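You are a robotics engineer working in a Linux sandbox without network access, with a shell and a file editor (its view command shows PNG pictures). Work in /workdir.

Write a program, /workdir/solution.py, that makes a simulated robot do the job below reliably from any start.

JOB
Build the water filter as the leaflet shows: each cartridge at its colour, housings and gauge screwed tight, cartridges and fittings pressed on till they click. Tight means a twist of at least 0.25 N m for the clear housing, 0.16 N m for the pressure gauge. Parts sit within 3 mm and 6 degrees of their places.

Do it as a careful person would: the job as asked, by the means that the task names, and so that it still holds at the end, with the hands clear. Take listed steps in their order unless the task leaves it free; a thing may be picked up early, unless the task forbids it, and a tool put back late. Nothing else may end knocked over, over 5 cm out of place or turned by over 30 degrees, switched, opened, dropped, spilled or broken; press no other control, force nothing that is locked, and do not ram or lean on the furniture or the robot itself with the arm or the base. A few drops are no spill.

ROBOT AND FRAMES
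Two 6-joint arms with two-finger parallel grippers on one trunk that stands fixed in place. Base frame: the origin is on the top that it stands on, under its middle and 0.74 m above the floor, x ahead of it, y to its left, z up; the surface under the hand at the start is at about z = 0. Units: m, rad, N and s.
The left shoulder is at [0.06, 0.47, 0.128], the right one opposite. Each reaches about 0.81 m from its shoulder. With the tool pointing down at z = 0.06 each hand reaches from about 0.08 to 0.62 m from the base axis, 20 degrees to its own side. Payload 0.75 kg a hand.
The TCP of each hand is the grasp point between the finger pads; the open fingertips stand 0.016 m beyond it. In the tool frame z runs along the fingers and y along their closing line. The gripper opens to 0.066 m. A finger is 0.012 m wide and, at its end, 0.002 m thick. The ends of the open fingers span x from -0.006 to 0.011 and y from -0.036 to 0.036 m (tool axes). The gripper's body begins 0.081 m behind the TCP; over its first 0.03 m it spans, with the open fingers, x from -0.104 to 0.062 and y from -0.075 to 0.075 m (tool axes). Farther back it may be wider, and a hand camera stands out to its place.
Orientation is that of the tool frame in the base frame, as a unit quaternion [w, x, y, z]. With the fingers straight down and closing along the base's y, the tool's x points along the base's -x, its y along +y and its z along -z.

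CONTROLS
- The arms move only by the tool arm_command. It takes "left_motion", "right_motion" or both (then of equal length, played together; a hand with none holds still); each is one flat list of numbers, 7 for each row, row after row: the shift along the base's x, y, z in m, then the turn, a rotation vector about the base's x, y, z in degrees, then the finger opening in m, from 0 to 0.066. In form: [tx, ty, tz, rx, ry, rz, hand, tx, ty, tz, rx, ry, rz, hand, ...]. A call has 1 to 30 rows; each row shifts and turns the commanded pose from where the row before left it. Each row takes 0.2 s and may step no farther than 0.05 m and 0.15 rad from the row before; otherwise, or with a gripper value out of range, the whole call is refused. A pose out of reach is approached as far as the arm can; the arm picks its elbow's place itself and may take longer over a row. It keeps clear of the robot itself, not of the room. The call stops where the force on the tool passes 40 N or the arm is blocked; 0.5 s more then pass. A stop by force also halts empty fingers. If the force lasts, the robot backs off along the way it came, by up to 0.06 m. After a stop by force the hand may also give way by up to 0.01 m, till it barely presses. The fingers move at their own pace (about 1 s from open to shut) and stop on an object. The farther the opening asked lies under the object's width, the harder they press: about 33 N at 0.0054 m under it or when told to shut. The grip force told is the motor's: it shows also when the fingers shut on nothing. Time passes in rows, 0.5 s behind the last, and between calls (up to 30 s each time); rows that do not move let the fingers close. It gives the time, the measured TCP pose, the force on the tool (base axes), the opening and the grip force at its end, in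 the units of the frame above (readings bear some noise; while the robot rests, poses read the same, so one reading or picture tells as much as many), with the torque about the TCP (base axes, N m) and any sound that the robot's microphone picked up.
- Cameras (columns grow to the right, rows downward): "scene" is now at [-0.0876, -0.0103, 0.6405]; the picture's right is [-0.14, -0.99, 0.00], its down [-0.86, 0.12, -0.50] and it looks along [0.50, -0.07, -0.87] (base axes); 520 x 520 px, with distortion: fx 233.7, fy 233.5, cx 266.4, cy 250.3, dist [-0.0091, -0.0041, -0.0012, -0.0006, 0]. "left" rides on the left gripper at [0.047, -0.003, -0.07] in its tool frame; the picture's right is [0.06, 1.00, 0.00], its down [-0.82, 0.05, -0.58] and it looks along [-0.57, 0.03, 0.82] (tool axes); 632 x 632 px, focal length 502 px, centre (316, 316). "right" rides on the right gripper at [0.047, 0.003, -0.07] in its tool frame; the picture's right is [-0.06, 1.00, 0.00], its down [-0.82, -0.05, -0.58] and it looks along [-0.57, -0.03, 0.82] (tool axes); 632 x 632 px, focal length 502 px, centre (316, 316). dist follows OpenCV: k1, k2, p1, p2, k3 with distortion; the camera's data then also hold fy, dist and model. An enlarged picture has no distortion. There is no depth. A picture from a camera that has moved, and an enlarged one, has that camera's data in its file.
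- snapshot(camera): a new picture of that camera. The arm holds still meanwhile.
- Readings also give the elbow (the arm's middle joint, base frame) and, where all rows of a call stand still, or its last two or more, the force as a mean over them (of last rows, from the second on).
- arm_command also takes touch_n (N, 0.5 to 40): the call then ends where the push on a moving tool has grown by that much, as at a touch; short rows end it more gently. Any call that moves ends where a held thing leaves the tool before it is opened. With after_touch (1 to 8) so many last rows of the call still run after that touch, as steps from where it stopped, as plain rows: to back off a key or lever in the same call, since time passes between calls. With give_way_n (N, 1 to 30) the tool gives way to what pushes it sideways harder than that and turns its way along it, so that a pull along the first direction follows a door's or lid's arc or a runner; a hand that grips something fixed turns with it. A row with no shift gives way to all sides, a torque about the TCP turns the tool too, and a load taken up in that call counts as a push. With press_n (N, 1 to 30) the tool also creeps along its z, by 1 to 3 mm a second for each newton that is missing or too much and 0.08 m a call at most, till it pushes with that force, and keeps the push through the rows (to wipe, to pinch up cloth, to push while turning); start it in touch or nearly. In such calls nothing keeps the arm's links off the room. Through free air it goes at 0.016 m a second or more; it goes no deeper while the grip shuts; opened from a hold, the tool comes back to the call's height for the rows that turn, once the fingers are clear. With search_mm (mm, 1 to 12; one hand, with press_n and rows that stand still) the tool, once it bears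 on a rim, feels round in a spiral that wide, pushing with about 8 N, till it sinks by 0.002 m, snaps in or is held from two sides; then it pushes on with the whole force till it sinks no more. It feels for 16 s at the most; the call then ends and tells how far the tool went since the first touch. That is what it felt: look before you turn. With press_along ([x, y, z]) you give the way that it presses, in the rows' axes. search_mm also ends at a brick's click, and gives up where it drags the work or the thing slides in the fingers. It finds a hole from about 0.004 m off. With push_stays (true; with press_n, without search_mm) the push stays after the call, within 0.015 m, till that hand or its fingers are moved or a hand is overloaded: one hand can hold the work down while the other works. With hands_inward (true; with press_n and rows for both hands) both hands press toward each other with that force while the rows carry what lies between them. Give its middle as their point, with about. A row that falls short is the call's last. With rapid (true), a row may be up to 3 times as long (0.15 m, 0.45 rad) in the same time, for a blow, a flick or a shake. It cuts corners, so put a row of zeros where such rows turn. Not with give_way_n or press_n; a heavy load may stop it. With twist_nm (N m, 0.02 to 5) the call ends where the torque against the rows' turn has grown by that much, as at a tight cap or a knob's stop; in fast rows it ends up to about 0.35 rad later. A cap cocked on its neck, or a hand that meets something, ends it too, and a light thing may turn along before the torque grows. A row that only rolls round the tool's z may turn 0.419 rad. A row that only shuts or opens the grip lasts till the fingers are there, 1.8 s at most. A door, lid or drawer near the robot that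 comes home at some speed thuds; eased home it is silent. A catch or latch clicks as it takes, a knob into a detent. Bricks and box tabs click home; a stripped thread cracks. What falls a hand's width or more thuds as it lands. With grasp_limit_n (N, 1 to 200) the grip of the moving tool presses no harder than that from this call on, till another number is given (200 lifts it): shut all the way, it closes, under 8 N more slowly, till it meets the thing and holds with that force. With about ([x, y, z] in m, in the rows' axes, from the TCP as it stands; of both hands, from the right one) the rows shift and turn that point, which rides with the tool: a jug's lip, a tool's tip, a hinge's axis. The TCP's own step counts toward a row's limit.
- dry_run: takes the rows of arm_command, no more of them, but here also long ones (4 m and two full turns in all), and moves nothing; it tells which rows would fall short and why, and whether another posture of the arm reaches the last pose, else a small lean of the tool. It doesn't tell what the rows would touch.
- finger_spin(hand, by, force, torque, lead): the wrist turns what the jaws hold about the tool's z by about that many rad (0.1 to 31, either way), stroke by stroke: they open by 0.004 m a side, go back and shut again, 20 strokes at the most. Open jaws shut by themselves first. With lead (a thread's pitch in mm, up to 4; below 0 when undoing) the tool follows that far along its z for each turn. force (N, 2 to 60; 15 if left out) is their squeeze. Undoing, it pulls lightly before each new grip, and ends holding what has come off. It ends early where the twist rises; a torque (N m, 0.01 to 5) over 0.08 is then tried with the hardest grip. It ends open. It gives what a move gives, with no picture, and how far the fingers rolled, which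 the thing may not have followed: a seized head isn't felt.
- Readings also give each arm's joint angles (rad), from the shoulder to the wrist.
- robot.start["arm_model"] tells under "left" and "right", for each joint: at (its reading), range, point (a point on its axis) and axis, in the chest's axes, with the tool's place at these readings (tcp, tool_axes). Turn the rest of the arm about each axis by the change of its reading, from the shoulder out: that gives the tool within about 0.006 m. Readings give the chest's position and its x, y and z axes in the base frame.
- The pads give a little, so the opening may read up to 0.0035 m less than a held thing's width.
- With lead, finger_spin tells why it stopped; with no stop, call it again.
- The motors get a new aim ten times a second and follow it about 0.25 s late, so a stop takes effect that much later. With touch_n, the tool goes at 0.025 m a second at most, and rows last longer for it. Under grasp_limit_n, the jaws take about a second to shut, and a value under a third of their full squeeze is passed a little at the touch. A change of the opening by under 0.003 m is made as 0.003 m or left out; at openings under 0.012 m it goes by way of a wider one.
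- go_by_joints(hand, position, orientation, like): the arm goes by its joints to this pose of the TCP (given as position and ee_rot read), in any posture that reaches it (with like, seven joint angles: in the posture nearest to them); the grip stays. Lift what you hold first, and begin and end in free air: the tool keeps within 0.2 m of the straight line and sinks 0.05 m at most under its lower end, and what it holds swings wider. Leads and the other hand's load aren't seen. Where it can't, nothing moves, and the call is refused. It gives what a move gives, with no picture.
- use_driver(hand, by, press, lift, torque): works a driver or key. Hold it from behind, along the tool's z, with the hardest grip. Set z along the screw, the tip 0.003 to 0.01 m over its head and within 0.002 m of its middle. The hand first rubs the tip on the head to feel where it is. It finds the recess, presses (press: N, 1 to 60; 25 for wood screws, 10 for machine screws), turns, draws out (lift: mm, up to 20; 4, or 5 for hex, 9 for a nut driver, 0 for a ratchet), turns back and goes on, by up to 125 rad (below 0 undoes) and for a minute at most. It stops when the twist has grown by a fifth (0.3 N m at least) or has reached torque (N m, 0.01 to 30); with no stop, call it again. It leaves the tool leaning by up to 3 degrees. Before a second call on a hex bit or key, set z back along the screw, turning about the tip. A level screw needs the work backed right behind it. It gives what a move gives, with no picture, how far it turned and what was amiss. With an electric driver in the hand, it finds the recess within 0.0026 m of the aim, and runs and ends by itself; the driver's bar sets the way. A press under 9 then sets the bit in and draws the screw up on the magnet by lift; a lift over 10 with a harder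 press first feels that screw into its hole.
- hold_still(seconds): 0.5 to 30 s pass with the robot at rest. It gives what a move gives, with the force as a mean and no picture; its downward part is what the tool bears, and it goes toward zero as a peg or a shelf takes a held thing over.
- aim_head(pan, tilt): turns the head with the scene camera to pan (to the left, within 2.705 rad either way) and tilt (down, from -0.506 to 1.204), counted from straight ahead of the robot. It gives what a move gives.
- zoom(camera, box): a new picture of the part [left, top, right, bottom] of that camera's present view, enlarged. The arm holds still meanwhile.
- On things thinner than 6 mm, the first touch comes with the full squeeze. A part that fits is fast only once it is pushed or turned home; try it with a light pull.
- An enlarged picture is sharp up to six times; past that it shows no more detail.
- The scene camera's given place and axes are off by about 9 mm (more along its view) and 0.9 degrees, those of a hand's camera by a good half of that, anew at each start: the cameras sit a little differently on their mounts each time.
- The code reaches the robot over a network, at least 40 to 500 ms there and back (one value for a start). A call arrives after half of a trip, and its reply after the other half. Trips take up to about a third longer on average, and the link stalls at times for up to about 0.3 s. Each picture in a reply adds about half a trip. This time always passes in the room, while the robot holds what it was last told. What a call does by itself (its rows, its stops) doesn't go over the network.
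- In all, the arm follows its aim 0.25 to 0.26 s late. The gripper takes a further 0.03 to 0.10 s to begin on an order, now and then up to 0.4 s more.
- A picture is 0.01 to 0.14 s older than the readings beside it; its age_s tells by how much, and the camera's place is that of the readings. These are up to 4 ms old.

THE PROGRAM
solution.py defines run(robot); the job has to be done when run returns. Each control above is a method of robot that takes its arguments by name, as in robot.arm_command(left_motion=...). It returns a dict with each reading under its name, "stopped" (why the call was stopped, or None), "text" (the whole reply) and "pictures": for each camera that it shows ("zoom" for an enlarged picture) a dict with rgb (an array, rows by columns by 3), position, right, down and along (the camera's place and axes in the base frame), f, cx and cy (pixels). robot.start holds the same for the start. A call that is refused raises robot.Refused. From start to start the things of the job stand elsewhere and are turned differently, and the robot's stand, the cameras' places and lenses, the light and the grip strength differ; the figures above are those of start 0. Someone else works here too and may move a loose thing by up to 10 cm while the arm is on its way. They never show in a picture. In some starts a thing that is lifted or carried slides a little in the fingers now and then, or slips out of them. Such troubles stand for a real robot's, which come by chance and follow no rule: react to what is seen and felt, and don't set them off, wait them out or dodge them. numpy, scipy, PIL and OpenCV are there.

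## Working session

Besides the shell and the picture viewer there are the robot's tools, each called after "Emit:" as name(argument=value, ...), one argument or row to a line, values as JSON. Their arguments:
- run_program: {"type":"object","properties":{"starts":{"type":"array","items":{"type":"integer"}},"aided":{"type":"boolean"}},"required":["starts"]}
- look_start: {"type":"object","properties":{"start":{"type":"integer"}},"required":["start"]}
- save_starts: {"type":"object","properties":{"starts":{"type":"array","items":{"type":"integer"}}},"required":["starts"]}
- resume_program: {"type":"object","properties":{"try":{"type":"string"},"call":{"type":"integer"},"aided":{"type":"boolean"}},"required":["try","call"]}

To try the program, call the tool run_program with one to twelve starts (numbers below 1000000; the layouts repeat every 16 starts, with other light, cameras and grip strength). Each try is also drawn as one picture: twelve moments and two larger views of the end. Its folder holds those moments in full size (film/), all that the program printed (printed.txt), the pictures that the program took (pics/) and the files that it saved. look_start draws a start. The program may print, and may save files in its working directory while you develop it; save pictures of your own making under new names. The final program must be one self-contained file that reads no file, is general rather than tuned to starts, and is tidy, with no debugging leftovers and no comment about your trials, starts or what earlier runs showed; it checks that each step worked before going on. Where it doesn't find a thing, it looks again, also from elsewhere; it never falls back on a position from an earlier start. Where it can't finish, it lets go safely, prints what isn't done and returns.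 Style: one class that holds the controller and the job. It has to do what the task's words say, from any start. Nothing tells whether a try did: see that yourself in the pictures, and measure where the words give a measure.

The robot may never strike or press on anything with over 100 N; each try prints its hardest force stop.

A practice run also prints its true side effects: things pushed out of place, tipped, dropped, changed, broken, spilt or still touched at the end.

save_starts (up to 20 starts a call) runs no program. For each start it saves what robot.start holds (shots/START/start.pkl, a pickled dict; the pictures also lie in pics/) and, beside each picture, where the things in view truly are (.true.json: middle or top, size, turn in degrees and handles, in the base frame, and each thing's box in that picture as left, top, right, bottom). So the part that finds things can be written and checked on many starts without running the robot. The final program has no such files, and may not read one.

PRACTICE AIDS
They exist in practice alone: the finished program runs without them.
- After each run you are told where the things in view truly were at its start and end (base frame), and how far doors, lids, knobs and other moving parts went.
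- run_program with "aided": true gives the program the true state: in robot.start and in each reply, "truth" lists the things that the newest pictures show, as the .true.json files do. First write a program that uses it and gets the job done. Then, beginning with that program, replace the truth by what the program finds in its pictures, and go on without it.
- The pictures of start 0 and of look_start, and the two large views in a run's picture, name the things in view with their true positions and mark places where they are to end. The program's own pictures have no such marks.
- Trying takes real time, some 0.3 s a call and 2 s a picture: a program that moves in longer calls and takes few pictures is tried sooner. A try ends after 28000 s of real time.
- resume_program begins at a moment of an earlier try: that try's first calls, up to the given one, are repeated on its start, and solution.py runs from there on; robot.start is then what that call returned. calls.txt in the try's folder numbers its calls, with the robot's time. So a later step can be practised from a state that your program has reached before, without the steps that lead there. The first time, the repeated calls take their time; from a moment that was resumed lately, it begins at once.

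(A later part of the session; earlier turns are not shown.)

View /workdir/dev/a.png

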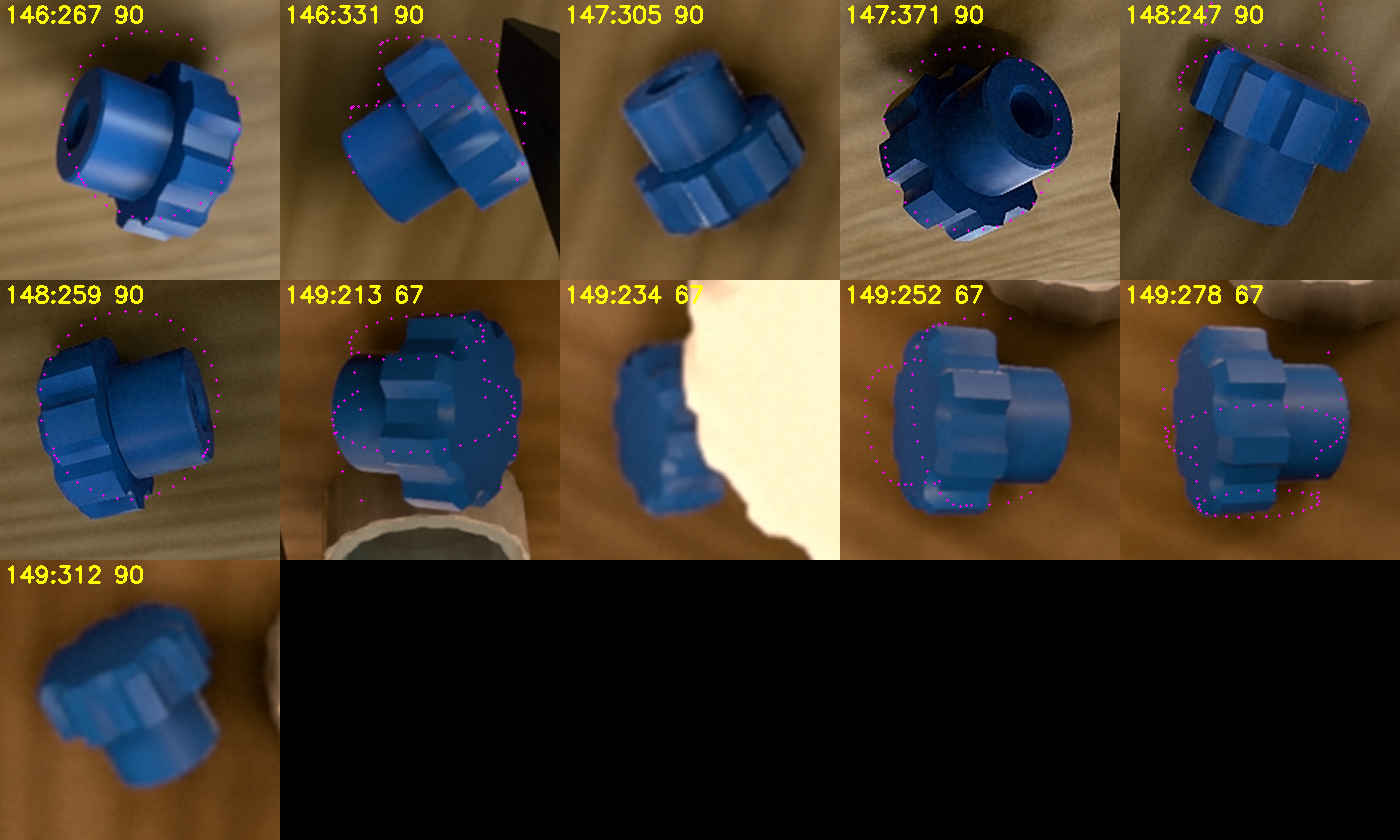

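```bash
cd /workdir; ls; wc -l src/*.py; cat src/a_geometry.py src/b_models.py
```

```text
dev
pics
runs
shots
solution.py
src
start0
  231 src/a_geometry.py
  192 src/b_models.py
  327 src/c_vision.py
  143 src/d_arm.py
  362 src/e_seeing.py
  201 src/f_planning.py
  315 src/g_job.py
 1771 total
"""Builds the three-stage water filter with both arms.

The head camera finds the base and the parts, and each arm calibrates itself against the base with its hand
camera. Every part is then looked at closely, gripped, looked at again in the fingers, mounted and checked.
"""
import itertools
import re
from contextlib import suppress
from types import SimpleNamespace

import cv2
import numpy as np
from scipy.ndimage import map_coordinates, maximum_filter
from scipy.optimize import least_squares
from scipy.spatial.transform import Rotation

rad, norm = np.radians, np.linalg.norm
X, Y, Z = np.eye(3)


# ---------------------------------------------------------------- geometry (poses are 4 x 4, or stacks of them)

def turn(vector):
    return Rotation.from_rotvec(np.reshape(vector, (-1, 3))).as_matrix().reshape(np.shape(vector) + (3,))


def about(axis, angle):
    return turn(np.multiply.outer(angle, axis))


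def pose(position=(0, 0, 0), axes=np.eye(3)):
    T = np.zeros(np.broadcast_shapes(np.shape(position)[:-1], axes.shape[:-2]) + (4, 4))
    T[..., :3, :3], T[..., :3, 3], T[..., 3, 3] = axes, position, 1
    return T


def origin(T):
    return T[..., :3, 3]


def inv(T):
    return np.linalg.inv(T)


def place(T, points):
    """Points of a frame in the frame's parent."""
    return points @ np.swapaxes(T[..., :3, :3], -1, -2) + T[..., None, :3, 3]


def shifted(T, shift):
    return pose(origin(T) + shift, T[..., :3, :3])


def spun(T, angle):
    return T @ pose(axes=about(Z, angle))


def nudged(T, steps, frame=None):
    """T shifted and turned by each row of steps, in this frame or else in the parent's axes at T's origin."""
    frame, steps = pose(origin(T)) if frame is None else frame, np.asarray(steps, float)
    return frame @ pose(steps[..., :3], turn(steps[..., 3:])) @ (inv(frame) @ T)


def heading(vector):
    return np.arctan2(vector[..., 1], vector[..., 0])


def lean(T):
    return np.arccos(np.clip(T[..., 2, 2], -1, 1))


def ramp(value, low, high):
    return np.clip((value - low) / (high - low), 0, 1)


def circle(radius, z=0.0, count=8):
    a = np.arange(count) * 2 * np.pi / count
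    return np.c_[radius * np.cos(a), radius * np.sin(a), np.full(count, z)]


def grid(*axes):
    return np.stack(np.meshgrid(*axes, indexing='ij'), -1).reshape(-1, len(axes)).astype(float)


# A shape is an array of cone frustums, one a row: end a, end b, radius at a, radius at b, bore.

def lathe(*sections, at=(0, 0), bore=0):
    """Upright frustums from (z0, z1, r0[, r1]) in mm."""
    return np.array([[*at, s[0], *at, s[1], s[2], s[-1], bore] for s in sections]) / 1000


def pipe(points, radius):
    """Cylinders along a line of points in mm."""
    return np.array([[*a, *b, radius, radius, 0] for a, b in zip(points, points[1:])]) / 1000


def moved(T, shape):
    return np.c_[place(T, shape[:, :3]), place(T, shape[:, 3:6]), shape[:, 6:]]


def skin(frustum, density=1):
    """Points on the side of a frustum."""
    a, b, (ra, rb, _) = frustum.reshape(3, 3)
    out = circle(1, count=density * int(np.clip(600 * ra, 6, 16))) @ np.linalg.svd([b - a])[2][[1, 2, 0]]
    return np.linspace(a + ra * out, b + rb * out, 2 + int(norm(b - a) / 0.025)).reshape(-1, 3)


def gap_to_shape(points, shape):
    """Signed distance from each point to the shape."""
    length = norm(shape[:, 3:6] - shape[:, :3], axis=1)
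    d = points[..., None, :] - shape[:, :3]
    along = np.einsum('...ij,ij->...i', d, shape[:, 3:6] - shape[:, :3]) / length
    off = np.sqrt(np.maximum(np.einsum('...i,...i', d, d) - along ** 2, 0))
    side = off - shape[:, 6] - (shape[:, 7] - shape[:, 6]) * np.clip(along / length, 0, 1)
    side = np.maximum(side, np.where(shape[:, 8] > 0, shape[:, 8] - off, -1))
    end = np.maximum(-along, along - length)
    return (np.hypot(np.maximum(side, 0), np.maximum(end, 0)) + np.minimum(np.maximum(side, end), 0)).min(-1)


def gap_to_box(points, T, half):
    """Signed distance from each point to a box that stands on the frame T."""
    d = abs(place(inv(T), points) - half * Z) - half
    return norm(np.maximum(d, 0), axis=-1) + np.minimum(d.max(-1), 0)


# ---------------------------------------------------------------- the arms

UPPER_ARM, CRANK, FOREARM, WRIST = np.hypot(0.06, 0.3), np.arctan2(0.06, 0.3), 0.3, 0.1997
REACH = 0.599
LIMITS = rad([[-150, -95, 5, -110, 12, -166], [150, 66, 165, 110, 121, 166]])
PLAY = rad([0.11, 0.66, 0.25, 0.1, 0.12, 0.09])
WIDEST, TIP, PAD = 0.066, 0.016, 0.003
FINGERTIPS, CAMERA, CAMERA_AXIS = np.array([[PAD, 0, TIP], [0.047, 0, -0.07], [-0.57, 0, 0.82]])


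def elbow_of(arm, q):
    R = arm.stand[:3, :3] @ about(Z, arm.side * q[..., 0]) @ about(Y, q[..., 1] + CRANK)
    return origin(arm.stand) + UPPER_ARM * R[..., 2]


def forward(arm, q):
    forearm = arm.stand[:3, :3] @ about(Z, arm.side * q[..., 0]) @ about(Y, q[..., 1] + q[..., 2])
    R = forearm @ about(Z, arm.side * q[..., 3]) @ about(Y, q[..., 4]) @ about(Z, arm.side * q[..., 5])
    return pose(elbow_of(arm, q) + FOREARM * forearm[..., 2] + WRIST * R[..., 2], R)


def wrist_of(T):
    return origin(T) - WRIST * T[..., :3, 2]


def inverse(arm, T):
    T = inv(arm.stand) @ T
    w = wrist_of(T)
    bend = np.arccos(np.clip(((w * w).sum(-1) - UPPER_ARM ** 2 - FOREARM ** 2) / (2 * UPPER_ARM * FOREARM), -1, 0.9995))
    rise = (np.arctan2(norm(w[..., :2], axis=-1), w[..., 2])
            - np.arctan2(FOREARM * np.sin(bend), UPPER_ARM + FOREARM * np.cos(bend)))
    M = np.swapaxes(about(Z, heading(w)) @ about(Y, rise + bend), -1, -2) @ T[..., :3, :3]
    return np.stack([arm.side * heading(w), rise - CRANK, bend + CRANK, arm.side * heading(M[..., 2]),
                     lean(M), arm.side * np.arctan2(M[..., 2, 1], -M[..., 2, 0])], -1)


def stretch(arm, T):
    return norm(wrist_of(T) - origin(arm.stand), axis=-1)


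def reaches(arm, T):
    q = inverse(arm, T)
    return (stretch(arm, T) <= REACH) & ((q >= LIMITS[0]) & (q <= LIMITS[1])).all(-1)


def drawn_in(arm, T):
    """The tool pose leaned as far as the wrist's range demands, and moved level toward the shoulder into reach."""
    T = pose(origin(T), forward(arm, np.minimum(inverse(arm, T), [4, 4, 4, 4, LIMITS[1, 4] - 0.01, 4]))[:3, :3])
    w = wrist_of(T) - origin(arm.stand)
    room = np.sqrt(max((REACH - 0.001) ** 2 - w[2] ** 2, 0.01))
    return shifted(T, w * [1, 1, 0] * min(room / norm(w[:2]) - 1, 0))


def joint_path(arm, q, goals, step):
    """Joint angles from q on, along straight lines of the TCP through the goals."""
    path = np.array([q])
    for goal in goals:
        q, end = path[-1], inverse(arm, goal)
        start = origin(forward(arm, q))
        count = int(np.ceil(max(norm(origin(goal) - start) / step, abs(end - q).max() / min(6 * step, 0.13), 1e-3)))
        axes = forward(arm, np.linspace(q, end, count + 1))[:, :3, :3]
        path = np.vstack([path, inverse(arm, pose(np.linspace(start, origin(goal), count + 1), axes))[1:]])
    return path


def rows_through(aims, step):
    """Rows of shifts and turns through these poses, no longer than about step, that slow down at the end."""
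    legs = np.c_[np.diff(origin(aims), axis=0), Rotation.from_matrix(aims[1:, :3, :3] @ inv(aims[:-1, :3, :3])).as_rotvec()]
    counts = np.maximum(norm(legs[:, :3], axis=1) / (1.2 * step), norm(legs[:, 3:], axis=1) / min(7 * step, 0.148))
    counts = np.ceil(counts + 1e-9).astype(int)
    rows = np.repeat(legs * [1, 1, 1, *np.degrees([1, 1, 1])] / counts[:, None], counts, 0)
    while norm(rows[-1, :3]) > 0.1 * step + 0.0005:
        rows = np.vstack([rows[:-1], np.outer([0.6, 0.4], rows[-1])])
    return rows


def tool_pose(position, yaw, tilt=0.0):
    """Fingers down, closing across yaw, their tips leaning toward yaw by tilt."""
    return pose(position, about(Z, yaw) @ about(Y, np.pi - tilt))


def backed(T, distance):
    return shifted(T, -np.asarray(distance)[..., None] * T[..., :3, 2])


def bearing(arm, position):
    return heading(position - origin(arm.stand))


def finger_points(opening, side, spacing=15):
    """Points on one finger, in the tool frame."""
    back = np.linspace(-16, 75, 1 + int(91 / spacing))
    width = np.interp(back, [-16, 0, 20, 45, 55], [7, 12, 18, 26, 20])
    faces = zip(np.interp(back, [0, 55], [0, 6]), np.interp(back, [-16, 0, 20, 40, 55], [3, 9, 19, 27, 30]))
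    return np.array([[x * w + 2.5 * (b < 10), side * (500 * opening + y), -b] for b, w, face in zip(back, width, faces)
                     for x in np.linspace(-1, 1, int(45 / spacing)) for y in face]) / 1000


PALM = np.vstack([grid([-22, 0, 22], np.linspace(-76, 76, 9), [-75]), grid([-22, 22], [-76, -38, 38, 76], [-100]),
                  grid([-35, 35], [-20, 0, 20], [-75]), grid([40, 62], [-12, 12], [-70, -95]),
                  grid([-110, -85, -60], [-30, 0, 30], [-95, -140]),
                  circle(35, -130), circle(35, -170), circle(35, -210)]) / 1000


def hand_points(opening, spacing=15):
    return np.vstack([finger_points(opening, 1, spacing), finger_points(opening, -1, spacing), PALM])


# ---------------------------------------------------------------- the parts (mm; z up from each one's foot)

YAWS = rad(np.arange(0, 360, 15))
RIGHTING_TILTS = rad([0, 15, -15, 30, -30, 38, -38, 45, -45, 52])
TILTS = rad([0, 8, -8, 16, -16, 24, -24, 32, -32, 45, -45])


def model(shape, marks, rims=None, lines=np.zeros((0, 6)), fallen=()):
    """Marks are (colour, weight, points), and fallen has those that count once the thing has toppled;
    rims tell which ends of each frustum show as an edge."""
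    marks, fallen = ([(tint, weight, np.array(points) / 1000) for tint, weight, points in some] for some in (marks, fallen))
    return SimpleNamespace(shape=shape, lines=lines, rims=rims or [(1, 1)] * len(shape), marks=marks, fallen=fallen,
                           skin=np.vstack([lines[:, :3], *map(skin, shape)]))


def part_model(shape, marks, rims, width, grips, steepest, waist, rests, wall=0, bored=False, faceted=False, **looks):
    """A part and its grasps, by grip and yaw. A grip is (height of the pads, height of the fingertips' lowest corner);
    width is what the fingers close on, at the wall's radius if they pinch one; steepest is their tilt in mounting.
    Once it has fallen it rests at one of the (lean, roll) and is taken by its waist; a bored part's ends differ by a hole alone."""
    part = model(shape, marks, rims, **looks)
    part.waist, part.bored = waist / 1000, bored
    rests = pose(axes=np.array([about(Y, tilt) @ about(Z, roll) for tilt, roll in rad([(0, 0), *rests])]))
    points = place(rests, part.skin)
    part.rests = shifted(rests, -np.c_[(points.min(1) + points.max(1))[:, :2] / 2, points[..., 2].min(1)])
    upright = ~shape[:, [0, 1, 3, 4]].any(1)
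    part.core = model(shape[upright], marks, list(itertools.compress(rims, upright)), **looks)
    part.round, part.height = upright.all(), part.skin[:, 2].max()
    part.width, part.opening, part.steepest = width / 1000, min((width + (14 if wall else 24)) / 1000, WIDEST), rad(steepest)
    ranks, pads, tips, walls, part.tilts = np.array(
        [(rank, *grip, side, tilt) for rank, grip in enumerate(np.array(grips) / 1000)
         for side in sorted({wall / 1000, -wall / 1000}) for tilt in TILTS]).T
    depth = (pads - tips - 0.007 * abs(np.sin(part.tilts))) / np.cos(part.tilts)
    pinch = np.c_[0 * pads, walls, pads]
    held = backed(tool_pose(pinch, 0, part.tilts), TIP - np.clip(depth, 0.001, 0.02)) @ pose(-PAD * X)
    part.grasps = spun(np.eye(4), YAWS) @ held[:, None]
    top = -(place(inv(held), part.skin)[..., 2]).min(1)
    part.standoffs = np.maximum(top + TIP + 0.022, 0.05)
    shut, wide = hand_points(part.width, 9), hand_points(part.opening, 9)
    probes = np.vstack([shut[shut[:, 2] < -0.004], *[wide - back * Z for back in (0.0, 0.015, 0.03, 0.045)]])
    probes = place(part.grasps[:, :1] if part.round else part.grasps, probes)
    gaps = np.array([gap_to_shape(probes, frustum[None]).min(-1) for frustum in shape])
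    brushing = ramp(gaps[shape[:, 3] > 0].min(0, initial=1), 0.005, 0)
    eye = origin(part.grasps @ pose(CAMERA))
    beside = eye * [1, 1, 0] * (shape[:, 6].max() + 0.004) / norm(eye[..., :2], axis=-1, keepdims=True)
    blind = ramp(gap_to_shape(np.linspace(beside, eye, 40), shape).min(0), 0.003, 0)
    tilts = np.degrees(part.tilts)[:, None]
    costs = (tilts / 16) ** 2 + 0.1 * (tilts < 0) + 0.5 * ranks[:, None] + 3 * brushing + 5 * blind + 3 * faceted * (YAWS % np.pi > 0.1)
    part.costs = np.where(gaps.min(0) > 0.0005, costs, np.inf)
    return part


def grip_of(part, index, yaw):
    return SimpleNamespace(T=part.grasps[index, yaw], width=part.width, opening=part.opening, standoff=part.standoffs[index])


def fallen_grips(part, T):
    """Grips from above of a fallen part by its waist, across or along its axis, with the fingertips clear of the floor."""
    waist, points = place(T, part.waist * Z)[0], place(T, part.skin)
    body = points[abs(part.skin[:, 2] - part.waist) < 0.026] - waist
    for yaw, tilt in grid(YAWS if T[2, 2] < -0.9 else heading(T[:3, 2]) + YAWS[::6], RIGHTING_TILTS):
        tool = tool_pose(waist, yaw, tilt)
        low, high = np.quantile(body @ tool[:3, 1], [0, 1])
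        width, opening = high - low, min(high - low + 0.016, WIDEST)
        tool = tool @ pose([-PAD, (low + high) / 2, 0.009 - TIP])
        tool = inv(T) @ shifted(tool, max(points[:, 2].min() + 0.003 - place(tool, hand_points(width)[:-len(PALM)])[:, 2].min(), 0) * Z)
        probes = np.vstack([hand_points(width + 0.004, 9), *[hand_points(opening, 9) - back * Z for back in (0.015, 0.03, 0.045)]])
        if width < WIDEST - 0.008 and gap_to_shape(place(tool, probes), part.shape).min() > 0:
            standoff = max(TIP + 0.022 - place(inv(tool), part.skin)[:, 2].min(), 0.05)
            yield SimpleNamespace(T=tool, width=width, opening=opening, standoff=standoff, tilt=tilt)


def axis_points(*heights):
    return [(0, 0, z) for z in heights]


def edge_line(corners, spacing):
    """Points and directions along a line of corners; such an edge shows to an eye on the left of its direction."""
    corners = np.array(corners) / 1000
    return np.array([[*a + (b - a) * t, *(b - a) / norm(b - a)] for a, b in zip(corners, corners[1:])
                     for t in np.linspace(0, 1, int(1000 * norm(b - a) / spacing))[1:-1]])


def border(x, y, z):
    return [(x, y, z), (-x, y, z), (-x, -y, z), (x, -y, z), (x, y, z)]


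def cartridge(tint):
    return part_model(lathe((0, 86.2, 18), (86.2, 88, 18, 16.4)),
                      [(tint, 1, axis_points(10, 25, 40, 55)), (tint, 1, circle(11, 88)), (tint, -1, circle(25, 88))],
                      [(1, 0), (1, 1)], width=36, grips=[(52, 40), (72, 60)], steepest=17,
                      waist=52, rests=[(90, 0), (65, 0)], bored=True, fallen=[(tint, 1, axis_points(8, 26, 44, 62, 80))])


NECK = [(x, 0, z) for x, z in [(0, 34.4), (0, 110), (2.5, 120), (7.5, 127.5), (15.5, 133), (25, 136), (36, 136.8),
                               (47, 135), (56.5, 128.5), (62, 118.5), (63, 108), (63, 98)]]
PARTS = {
    'housing': part_model(
        lathe((0, 18.5, 27.5), (18.5, 110.5, 26.4), (110.5, 124.5, 27.5), (124.5, 128, 27.5, 24.6)),
        [('grey', 1, circle(18, 128)), ('white', 0.5, circle(18, 128)), ('white', -0.7, circle(45, 128))],
        [(1, 1), (0, 0), (1, 1), (0, 1)], width=54, grips=[(116, 104), (92, 80)], steepest=25,
        waist=92, rests=[(90, 0)], fallen=[('grey', 1, axis_points(30, 60, 90, 120)), ('white', 1, axis_points(114, 124))]),
    'green cartridge': cartridge('green'),
    'black cartridge': cartridge('black'),
    'ring': part_model(
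        lathe((0, 6, 28.45), bore=22.05), [('red', 1, circle(25.5, 4, 16)), ('red', -1, circle(10, 4))],
        [(1, 1)], width=6.2, grips=[(3, 0.8)], steepest=33, waist=3, rests=[], wall=25.3),
    'knob': part_model(
        lathe((0, 13, 11.5), (13, 24.5, 16.9), (24.5, 27, 16.9, 15)),
        [('blue', 1, circle(11, 27)), ('blue', -1, circle(26, 22))],
        [(1, 0), (1, 0), (0, 0)], width=33, grips=[(19, 10)], steepest=25,
        waist=19, rests=[(66, 0), (90, 0), (180, 0)], bored=True, fallen=[('blue', 1, [*circle(9, 2), *circle(14, 20)])],
        lines=np.c_[circle(0.0163, 0.0248, 36), np.cross(Z, circle(1, count=36))]),
    'wheel': part_model(
        lathe((0, 11.7, 15), (11.7, 13, 15, 13.9)), [('yellow', 1, circle(7, 13)), ('yellow', -1, circle(23, 10))],
        [(1, 0), (1, 1)], width=30, grips=[(8, 3)], steepest=17,
        waist=6.5, rests=[(90, 0), (180, 0)], bored=True, fallen=[('yellow', 1, circle(10, 6.5))]),
    'gauge': part_model(
        lathe((0, 14, 10.5), (14, 32, 20), (32, 34, 20, 17.3)), [('white', 1, circle(10, 34)), ('white', -1, circle(23, 34))],
        [(1, 0), (1, 0), (1, 1)], width=40, grips=[(24, 14)], steepest=9,
        waist=23, rests=[(56, 0), (90, 0), (180, 0)], fallen=[('odd', 1, circle(15, 22)), ('yellow', 0.5, circle(7, 2))]),
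    'white cartridge': cartridge('white'),
    'elbow': part_model(
        np.vstack([lathe((0, 15, 12.5), (15, 31.7, 10.6), (31.7, 35.8, 10.6, 6.5)),
                   pipe([(5, 0, 25), (23.8, 0, 25)], 8.6), pipe([(23.8, 0, 25), (27.8, 0, 25)], 6.8)]),
        [('grey', 1, circle(6, 34)), ('grey', 0.5, axis_points(8, 20)), ('grey', -1, circle(38, 20))],
        [(1, 1), (0, 0), (1, 1), (0, 1), (0, 1)], width=25, grips=[(11, 4)], steepest=17, faceted=True,
        waist=25, rests=[(97, 80), (97, -80)], fallen=[('grey', 1, [*circle(8, 8), *circle(6, 25)]), ('blue', 0.5, [(26, 0, 25)])]),
    'spout': part_model(
        np.vstack([lathe((0, 28.7, 16), (28.7, 34.4, 16, 11)), pipe(NECK, 4)]),
        [('grey', 1, circle(13.5, 31.5)), ('grey', 1, NECK[4:9]), ('grey', -0.5, circle(26, 30))],
        [(0, 0), (1, 1)] + [(0, 0)] * 11, width=8, grips=[(88, 72)], steepest=9,
        waist=17, rests=[(97, 85), (97, -85)], fallen=[('odd', 1, [*axis_points(8, 20, 60, 85), *NECK])]),
}

PLATE = np.array([0.07, 0.19, 0.0165])
SOCKETS = [(20, 82), (20, 0), (20, -82)]
STUDS = {'gauge': (-38, 152, 4.1, 44.8), 'elbow': (35, 158, 4.7, 45.5), 'wheel': (-46, 0, 3, 39.3),
         'knob': (-38, -152, 3.9, 45.5), 'spout': (35, -158, 5.8, 45.7)}
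BASE = model(
    np.vstack([lathe((33, 52, 21.7), (52, 53, 21.7, 20.9), (53, 68.2, 5), at=at) for at in SOCKETS]
              + [lathe((33, top, radius), at=(x, y)) for x, y, radius, top in STUDS.values()]),
    [('white', 1, [(x, y + d, 53) for x, y in SOCKETS for d in (-13, 13)]),
     ('grey', 2, grid([-55, 0, 55], [-175, -120, -41, 41, 120, 175], [33])),
     ('grey', -1, [*grid([-100, 110], [-150, -50, 50, 150], [0]), *grid([-30, 30], [-225, 225], [0])])],
    rims=[(1, 0), (1, 0), (0, 1)] * 3 + [(0, 1)] * 5,
    lines=np.vstack([edge_line(border(69.1, 189.1, 30.5), 8), edge_line(border(69.4, 189.5, 1.9)[::-1], 8)]))

# The open fingers in the tool frame, by the edges that they show to the hand's camera.
FINGER = np.array([(13.63, 47.39, -12), (8.56, 33.1, 16.26), (-1.64, 32.93, 15.84), (-15.01, 36.68, -20)])
FINGERS = model(np.zeros((0, 9)), [('black', 1, grid([0, 5], [-35, 35], [0, 10])), ('black', -1, grid([0, 5], [-29, 29], [8, 14]))],
                lines=np.vstack([edge_line(FINGER[::way] * [1, side, 1], 1.8) for side in (-1, 1) for way in (-1, 1)]))

# The leaflet, from the right end of its lower edge, leans back against the window sill.
LEAFLET_WIDTH, LEAFLET_SLOPE, SILL = 0.42, 0.72, 0.17
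LEAFLET = model(np.zeros((0, 9)), [('grey', 2, grid([4, 12], np.arange(15, 380, 20), [4])),
                                   ('wood', 2, grid([-5, -12], np.arange(15, 380, 20), [0])),
                                   ('grey', 1, grid(np.arange(20, 160, 20), [6, 14], [0])),
                                   ('wood', 1, grid(np.arange(20, 160, 20), [-6, -14], [0]))])


def seat(kind, at, home, entry, yaw=0):
    """A place on the base: the height of the part's foot when it is home, and when it first meets its guide."""
    return SimpleNamespace(kind=kind, T=spun(pose(np.array([*at[:2], home]) / 1000), rad(yaw)), entry=(entry - home) / 1000)


def new_part(kind, T, seat=None):
    return SimpleNamespace(kind=kind, model=PARTS[kind], T=T, seat=seat, pushes=0, fast=False, done=False)


STEPS = ([seat(kind, STUDS[kind], 33, STUDS[kind][3]) for kind in ('gauge', 'knob', 'wheel')]
         + [seat('elbow', STUDS['elbow'], 33, STUDS['elbow'][3], yaw=90)]
         + [seat('ring', at, 33, 53) for at in SOCKETS]
         + [seat(colour + ' cartridge', at, 53, 68.2) for colour, at in zip(('white', 'black', 'green'), SOCKETS)]
         + [seat('housing', at, 39, 141) for at in SOCKETS]
         + [seat('spout', STUDS['spout'], 33, STUDS['spout'][3], yaw=-90)])
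# The twist to reach, with room for the wrist's friction, and the heights of the fingertips for turning.
THREADS = {'gauge': SimpleNamespace(twist=0.36, tips=[0.014]),
           'housing': SimpleNamespace(twist=0.5, tips=[0.104, 0.09, 0.078, 0.066])}

MAST = np.vstack([lathe((0, 75, 52)), pipe([(0, 0, 60), (-30, 0, 260), (-80, 0, 600)], 42)])
TURRET = lathe((-128, -108, 110), (-108, 90, 70))
SPOTS = grid(np.arange(-0.03, 0.7, 0.005), np.arange(-0.56, 0.56, 0.005), [0]).reshape(146, -1, 3)
BENCH = 0.52
REST_HEIGHT, CHAMFER = 0.012, 0.001
HOVER = 0.016
SLACK = 0.01
RELAY_COST = 3
PATIENCE = 14
PUSH = 25
STROKE = rad(162)
```

```bash
cd /workdir; cat src/c_vision.py
```

```text
# ---------------------------------------------------------------- pictures

def blur(image, sigma):
    return cv2.GaussianBlur(image, (0, 0), sigma)


def wood_colour(rgb):
    sample = rgb[::4, ::4].reshape(-1, 3) + 6.0
    r, g, b = sample.T
    wood = sample[(r > 1.05 * g) & (r < 1.8 * g) & (g > 1.2 * b) & (g < 2.8 * b) & (g > 30)]
    return np.median(wood, 0) if len(wood) > 300 else np.array([135, 100, 60])


def tints(rgb, wood):
    """How much each pixel looks like each colour, with the wooden top as the colour reference."""
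    r, g, b = np.moveaxis((blur(rgb, 1) + 6) / wood * [1.35, 1, 0.6], 2, 0).astype('f4')
    green, blue = ramp(g / np.maximum(r, b), 1.1, 1.28), ramp(b / np.maximum(r, g), 1.08, 1.25)
    grey = ramp(b / r, 0.52, 0.66) * ramp(r / g, 1.33, 1.22) * (1 - green) * (1 - blue)
    wooden = ramp(b / r, 0.66, 0.52) * ramp(r / g, 1.1, 1.2) * ramp(r / g, 2.2, 1.7)
    black = np.maximum(grey * ramp(g, 1.1, 0.75), ramp(g, 0.5, 0.3))
    yellow = ramp(g * g / b, 2.3, 3.4) * ramp(g / b, 1.8, 2.1) * ramp(r / g, 1.6, 1.4)
    return dict(red=ramp(r / g, 1.7, 2.2), green=green, blue=blue * ramp(b, 0.3, 0.55), grey=grey, white=grey * ramp(g, 0.9, 1.5),
                wood=wooden, black=black, yellow=yellow, odd=np.max([1 - wooden, black, yellow], 0))


def fill_flutes(rgb, blue):
    """Paints over the knob's flutes, which leaves it the outline of a plain cylinder."""
    mask = cv2.morphologyEx((blue > 0.95).astype('u1'), cv2.MORPH_OPEN, np.ones((5, 5), 'u1'))
    for contour in cv2.findContours(mask, cv2.RETR_EXTERNAL, cv2.CHAIN_APPROX_SIMPLE)[0]:
        cv2.fillConvexPoly(rgb, cv2.convexHull(contour), cv2.mean(rgb, mask))


def develop(view):
    """A copy of a view with the pictures of colours and edges, which take up much memory."""
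    rgb = view.rgb.astype('f4')
    colours = tints(rgb, view.wood)
    fill_flutes(rgb, colours['blue'])
    shade = np.log(blur(rgb, 0.7) + 25)
    gx, gy = cv2.Sobel(shade, -1, 1, 0) / 8, cv2.Sobel(shade, -1, 0, 1) / 8
    return SimpleNamespace(**vars(view), plain=view, shade=shade, tints=colours, grains={},
                           tensor=np.stack([gx * gx - gy * gy, 2 * gx * gy, gx * gx + gy * gy], -1).sum(2))


def make_view(picture, wood=None):
    u, _, v = np.linalg.svd(np.c_[picture['right'], picture['down'], picture['along']])
    rgb = picture['rgb']
    return SimpleNamespace(T=pose(picture['position'], u @ v), f=picture['f'], centre=np.array([picture['cx'], picture['cy']]),
                           rgb=rgb, wood=wood_colour(rgb) if wood is None else wood, open=np.ones(rgb.shape[:2], 'u1'))


def project(view, points, camera=None):
    p = place(inv(view.T if camera is None else camera), points)
    return p[..., :2] / np.maximum(p[..., 2:], 1e-3) * view.f + view.centre


def pick(view, image, pixels):
    """The image's values at these pixels, and which of them the view shows."""
    height, width = view.open.shape
    u, v = np.rint(pixels[..., 0]).astype(int), np.rint(pixels[..., 1]).astype(int)
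    inside = (u > 1) & (u < width - 2) & (v > 1) & (v < height - 2)
    u, v = u.clip(0, width - 1), v.clip(0, height - 1)
    return image[v, u], inside & (view.open[v, u] > 0)


def in_sight(points, eye, shape):
    way = (eye - points) / norm(eye - points, axis=1)[:, None]
    probes = points[:, None] + np.geomspace(0.001, 0.16, 22)[:, None] * way[:, None]
    ends, radii = shape[:, :6].reshape(-1, 2, 3), shape[:, 6:8].max(1)[:, None]
    near = ((ends.max(1) + radii > probes.min((0, 1))) & (ends.min(1) - radii < probes.max((0, 1)))).all(1)
    return gap_to_shape(probes, shape[near]).min(1) > -0.0002 if near.any() else np.ones(len(points), bool)


def outline(model, eye, others=None):
    """Points and directions of the edges that a model shows to an eye, all in the model's frame."""
    lines = model.lines[(np.cross(Z, model.lines[:, 3:]) * (eye - model.lines[:, :3])).sum(1) > 0]
    points, ways = [lines[:, :3]], [lines[:, 3:]]
    for (*ends, ra, rb, bore), rims in zip(model.shape, model.rims):
        a, b = np.reshape(ends, (2, 3))
        length = norm(b - a)
        axis = (b - a) / length
        front = eye - a - (eye - a) @ axis * axis
        distance = norm(front)
        front, beside = front / distance, np.cross(axis, front / distance)
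        if bore:
            out = circle(1, count=64)
            section = np.array([(r + i * CHAMFER * side, z + (1 - i) * CHAMFER * up) for i in (0, 1)
                                for r, side in ((ra, -1), (bore, 1)) for z, up in ((0, 1), (length, -1))])
            corners = a + section[:, :1, None] * out + section[:, 1:, None] * Z
            aside = ((corners - eye) * np.cross(np.cross(Z, out), corners.mean(0) - eye)).sum(-1)
            points += [corners[k, np.arange(len(out))] for k in (aside.argmin(0), aside.argmax(0))]
            ways += [np.cross(Z, out)] * 2
            continue
        for centre, radius in itertools.compress([(a, ra), (b, rb)], rims):
            out = circle(1, count=int(np.clip(radius * 2200, 12, 48))) @ [front, beside, axis]
            points.append(centre + radius * out)
            ways.append(np.cross(axis, out))
        graze = (ra + (rb - ra) * ((eye - a) @ axis) / length) / distance
        if abs(graze) < 0.95:
            count = int(np.ceil(min(length / 0.004, 14)))
            for side in (-1, 1):
                out = graze * front + side * np.sqrt(1 - graze ** 2) * beside
                run = b - a + (rb - ra) * out
                points.append(a + ra * out + np.outer((np.arange(count) + 0.5) / count, run))
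                ways.append(np.tile(run / norm(run), (count, 1)))
    points, ways = np.vstack(points), np.vstack(ways)
    solids = model.shape[model.shape[:, 8] == 0]
    seen = in_sight(points, eye, solids if others is None else np.vstack([solids, others]))
    return points[seen], ways[seen]


def edges_of(view, model, T, others=None):
    back = inv(T)
    return outline(model, place(back, view.T[:3, 3])[0], None if others is None else moved(back, others))


def shown(view, model, T, others=None):
    """How many of a model's edge points lie in plain view."""
    return pick(view, view.open, project(view, place(T, edges_of(view, model, T, others)[0])))[1].sum()


def across(view, points, ways):
    """Where edge points show in the picture, and the edges' normals there."""
    pixels = project(view, points)
    way = project(view, points + 1e-4 * ways) - pixels
    return pixels, way[..., ::-1] * [1, -1] / np.maximum(norm(way, axis=-1, keepdims=True), 1e-9)


def edge_score(view, edges, poses, sigma):
    """For each pose, from -1 to 1: how well the picture's edges run along the model's."""
    sigma = 2 ** (round(2 * np.log2(sigma)) / 2)
    if sigma not in view.grains:
        tensor = blur(view.tensor, sigma)
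        view.grains[sigma] = tensor[..., :2] / (tensor[..., 2:] + 0.002 / sigma)
    points, ways = edges
    pixels, n = across(view, place(poses, points), ways @ np.swapaxes(poses[..., :3, :3], -1, -2))
    found, seen = pick(view, view.grains[sigma], pixels)
    agree = found[..., 0] * (n[..., 0] ** 2 - n[..., 1] ** 2) + found[..., 1] * 2 * n[..., 0] * n[..., 1]
    return (agree * seen).sum(-1) / np.maximum(seen.sum(-1), np.clip(len(points) / 4, 12, 35))


def edge_scores(view, edges, poses, sigma):
    return np.concatenate([edge_score(view, edges, some, sigma) for some in np.array_split(poses, 1 + len(poses) // 200)])


def colour_score(view, model, poses):
    """For each pose, up to 1: how well the picture's colours match the model's."""
    total = weights = 0
    for tint, weight, points in model.fallen if model.fallen and lean(poses).mean() > 0.8 else model.marks:
        found, seen = pick(view, view.tints[tint], project(view, place(poses, points)))
        total = total + weight * (found * seen).mean(-1)
        weights = weights + max(weight, 0) * np.maximum(seen.mean(-1), 0.4)
    return total / weights if model.marks else 1


def score(view, model, poses, sigma=1, others=None):
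    """For each of several poses that lie close together, up to 1: how well the picture shows the model there."""
    edges = edges_of(view, model, poses[len(poses) // 2], others)
    return edge_scores(view, edges, poses, sigma) + 0.5 * colour_score(view, model, poses) - 0.5


def pixel_size(view, T):
    return norm(origin(T) - origin(view.T)) / view.f


def search(view, model, T, spans, frame=None, others=None):
    """The pose within spans of T (three shifts, three turns) that matches the view best, and its score."""
    spans, pixel = np.array(spans, float), pixel_size(view, T)
    pivot = origin(T if frame is None else frame)
    lever = np.r_[1, 1, 1, [norm(place(T, model.skin) - pivot, axis=1).max()] * 3]
    step = 1.5 * pixel
    while np.prod(2 * np.ceil(spans * lever / step) + 1) > 3000:
        step *= 1.2
    while True:
        counts = np.ceil(spans * lever / step).astype(int)
        shares = grid(*[np.arange(-n, n + 1) / max(n, 1) for n in counts])
        poses = nudged(T, shares * spans, frame)
        scores = score(view, model, poses, max(0.5 * step / pixel, 1), others)
        T = poses[(scores - 0.02 * norm(shares, axis=1)).argmax()]
        if step < 1.6 * pixel:
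            return T, scores.max()
        spans, step = np.minimum(spans, 1.2 * step / lever), max(step / 2.5, 1.5 * pixel)


def match(view, model, T, width, others=None):
    """The model's edge points that have a picture edge within width pixels, with its place and normal."""
    points, ways = edges_of(view, model, T, others)
    pixels, n = across(view, place(T, points), ways @ T[:3, :3].T)
    offsets = np.arange(-width - 1, width + 1.1, 0.5)
    probes = pixels[:, None] + offsets[:, None] * n[:, None]
    values = np.stack([map_coordinates(view.shade[..., c], probes.T[::-1], order=1, mode='nearest').T
                       for c in range(3)], -1)
    slope = norm(values[:, 2:] - values[:, :-2], axis=-1)
    peak = (slope[:, 1:-1] >= slope[:, :-2]) & (slope[:, 1:-1] > slope[:, 2:])
    k = (peak * slope[:, 1:-1] * np.exp(-(offsets[2:-2] / (width + 0.5)) ** 2)).argmax(1)
    rows = np.arange(len(k))
    low, top, high = (slope[rows, k + i] for i in range(3))
    offset = offsets[k + 2] + 0.25 * (low - high) / np.minimum(low - 2 * top + high, -1e-6)
    good = peak[rows, k] & (top > 0.03) & pick(view, view.open, probes)[1].all(1)
    return points[good], (pixels + offset[:, None] * n)[good], n[good]


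def misfit(view, matches, T, camera=None):
    points, pixels, normals = matches
    return ((project(view, place(T, points), camera) - pixels) * normals).sum(1)


def refine(view, model, T, spreads, frame=None, others=None, widths=(4, 3, 2)):
    """T moved onto the picture's edges; spreads tell how far it may be off in each of the six ways."""
    spreads, x = np.array(spreads, float), np.zeros(6)
    for width in widths:
        points, pixels, normals = match(view, model, nudged(T, x * spreads, frame), width, others)
        for _ in range(4):
            poses = nudged(T, (x + 0.01 * np.eye(7, 6)) * spreads, frame)
            errors = ((project(view, place(poses, points)) - pixels) * normals).sum(-1)
            slopes = (errors[:6] - errors[6]) / 0.01
            weighted = slopes / (1 + (3 * errors[6] / width) ** 2) / (1 + len(points) / 30) * (3 / width) ** 2
            x -= np.linalg.solve(weighted @ slopes.T + np.eye(6), weighted @ errors[6] + x)
    return nudged(T, x * spreads, frame)


def fit(view, model, T, ranges, spreads, frame=None, others=None):
    """The best match, and its score, within ever wider ranges of T; a good match ends the search,
    and a poor one has to be much better to count."""
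    best = None, -np.inf
    for spans in ranges:
        found, _ = search(view, model, T, spans, frame, others)
        found = refine(view, model, found, spreads, frame, others, widths=(8, 5, 3, 2))
        quality = score(view, model, found[None], max(0.0002 / pixel_size(view, T), 1), others)[0]
        if quality > best[1] + 0.04 + 0.5 * max(0.6 - quality, 0):
            best = found, quality
        if quality > 0.65:
            break
    return best


def cover(mask, pixels):
    cv2.fillConvexPoly(mask, cv2.convexHull(np.rint(pixels).clip(-5000, 5000).astype('i4')), 1)


def explain(view, bodies, tints=()):
    """Takes these colours, or else all, of known convex bodies out of the view, so that they pass for nothing else."""
    mask = np.zeros_like(view.open)
    for points in bodies:
        if place(inv(view.T), points)[:, 2].min() > 0.03:
            cover(mask, project(view, points))
    for tint in tints or list(view.tints):
        view.tints[tint] = view.tints[tint] * (1 - cv2.dilate(mask, np.ones((5, 5), 'u1')))


def read_end(view, part, T):
    """Looks at the end of a bored part that faces the camera. Gives T, turned end for end if a hole shows
    where none belongs or the reverse, and how uneven that end looks."""
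    eye = place(inv(T), origin(view.T))[0]
    rings = np.array([circle(radius, part.height * (eye[2] > 0), 24) for radius in (0.0015, 0.0075)])
    colours, seen = pick(view, blur(view.rgb, 1), project(view, place(T, rings)))
    if not (part.bored and seen.all()) or abs(eye[2] - part.height / 2) < part.height / 2 + 0.35 * norm(eye):
        return T, 0
    middle, face = np.log(colours.sum(-1) + 15.0)
    right = (np.median(face) - np.median(middle) > 0.3) == (eye[2] < 0)
    return T if right else T @ pose(part.height * Z, about(Y, np.pi)), face.std()


def silhouette(view, shape):
    mask = np.zeros_like(view.open)
    for frustum in shape:
        cover(mask, project(view, skin(frustum, 3)))
    return mask


def merit(view, part, T, quality):
    """A match's score plus how much more the part's colour shows within its silhouette than close round it;
    nothing for a poor match or one that lies largely out of sight."""
    mask = silhouette(view, moved(T, part.shape))
    band = cv2.distanceTransform(1 - mask, cv2.DIST_L2, 3) < 0.003 / pixel_size(view, T)
    tint = view.tints[(part.fallen or part.marks)[0][0]]
    contrast = cv2.mean(tint, mask * view.open)[0] - cv2.mean(tint, band * (1 - mask) * view.open)[0]
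    return (quality + contrast) * (quality > 0.33 and pick(view, mask, project(view, place(T, part.skin)))[1].mean() > 0.75)


def freedom(part, T):
    """How far off the first match of a resting part may be, in each of the six ways."""
    askew = abs(T[2, 2]) < 0.95
    return [0.003, 0.003, 0.002, 0.05 * askew, 0.05 * askew, 0.05 * (askew or not part.round)]


def settle_in(view, part, rest, reach, others):
    """The best match, and its score, of a part that rests like this, but turned any way and shifted by up to reach."""
    spreads, middle = freedom(part, rest), pose(place(rest, part.skin).mean(0))
    shifts = grid(*[np.linspace(-reach, reach, 13)] * 2, [0])
    yaws = np.arange(0, 2 * np.pi, 0.009 / np.ptp(part.skin, axis=0).max()) if spreads[5] else [0]
    tries = [shifted(nudged(rest, [0, 0, 0, 0, 0, yaw], middle), shifts) for yaw in yaws]
    scores = [score(view, part, poses, max(reach / 12 / pixel_size(view, rest), 1)) for poses in tries]
    return fit(view, part, np.concatenate(tries)[np.argmax(scores)], [[0.003, 0.003, 0, 0, 0, 3 * spreads[5]]], spreads, others=others)


def spot(view, part, spots, peaks, others):
    """Upright poses, with their scores, where the view shows a part; spots is a map of places, NaN where none can be."""
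    free = ~np.isnan(spots[..., 0])
    colour = colour_score(view, part, pose(spots[free]))
    free[free] = colour > 0.1
    if not free.any():
        return []
    poses = spun(pose(spots[free]), heading(origin(view.T) - spots[free]))
    edges = outline(part.core, np.array([0.4, 0, 0.6]))
    rough = np.full(free.shape, -1.0)
    rough[free] = 0.5 * colour[colour > 0.1] + edge_scores(view, edges, poses, 0.002 / pixel_size(view, poses[len(poses) // 2]))
    tops = np.flatnonzero((rough == maximum_filter(rough, 7))[free])
    found = []
    for T in poses[tops[np.argsort(-rough[free][tops])[:peaks]]]:
        if not part.round:
            tries = nudged(T, grid(*[np.linspace(-0.008, 0.008, 9)] * 2, *[[0]] * 4))
            tries = [spun(tries, yaw) for yaw in np.arange(0, 6.28, 0.21)]
            T = np.concatenate(tries)[np.argmax([score(view, part, t, max(0.0012 / pixel_size(view, T), 1)) for t in tries])]
        spans = [0.006, 0.006, 0, 0, 0, 0] if part.round else [0.003, 0.003, 0, 0, 0, 0.15]
        found.append(search(view, part, T, spans, others=others))
    return found


def oddities(view, spots, backdrop):
    """The places on a map of spots, likeliest first, that show something other than wood and other than a backdrop does."""
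    odd = view.tints['odd'] * (ramp(abs(view.shade - develop(backdrop).shade).max(-1), 0.08, 0.2) if backdrop else view.open)
    values, seen = pick(view, blur(odd, 0.007 * view.f / view.T[2, 3]), project(view, spots + 0.014 * Z))
    values = values * seen
    peaks = (values == maximum_filter(values, 11)) & (values > 0.2)
    return sorted(zip(values[peaks], spots[peaks]), key=lambda item: -item[0])
```

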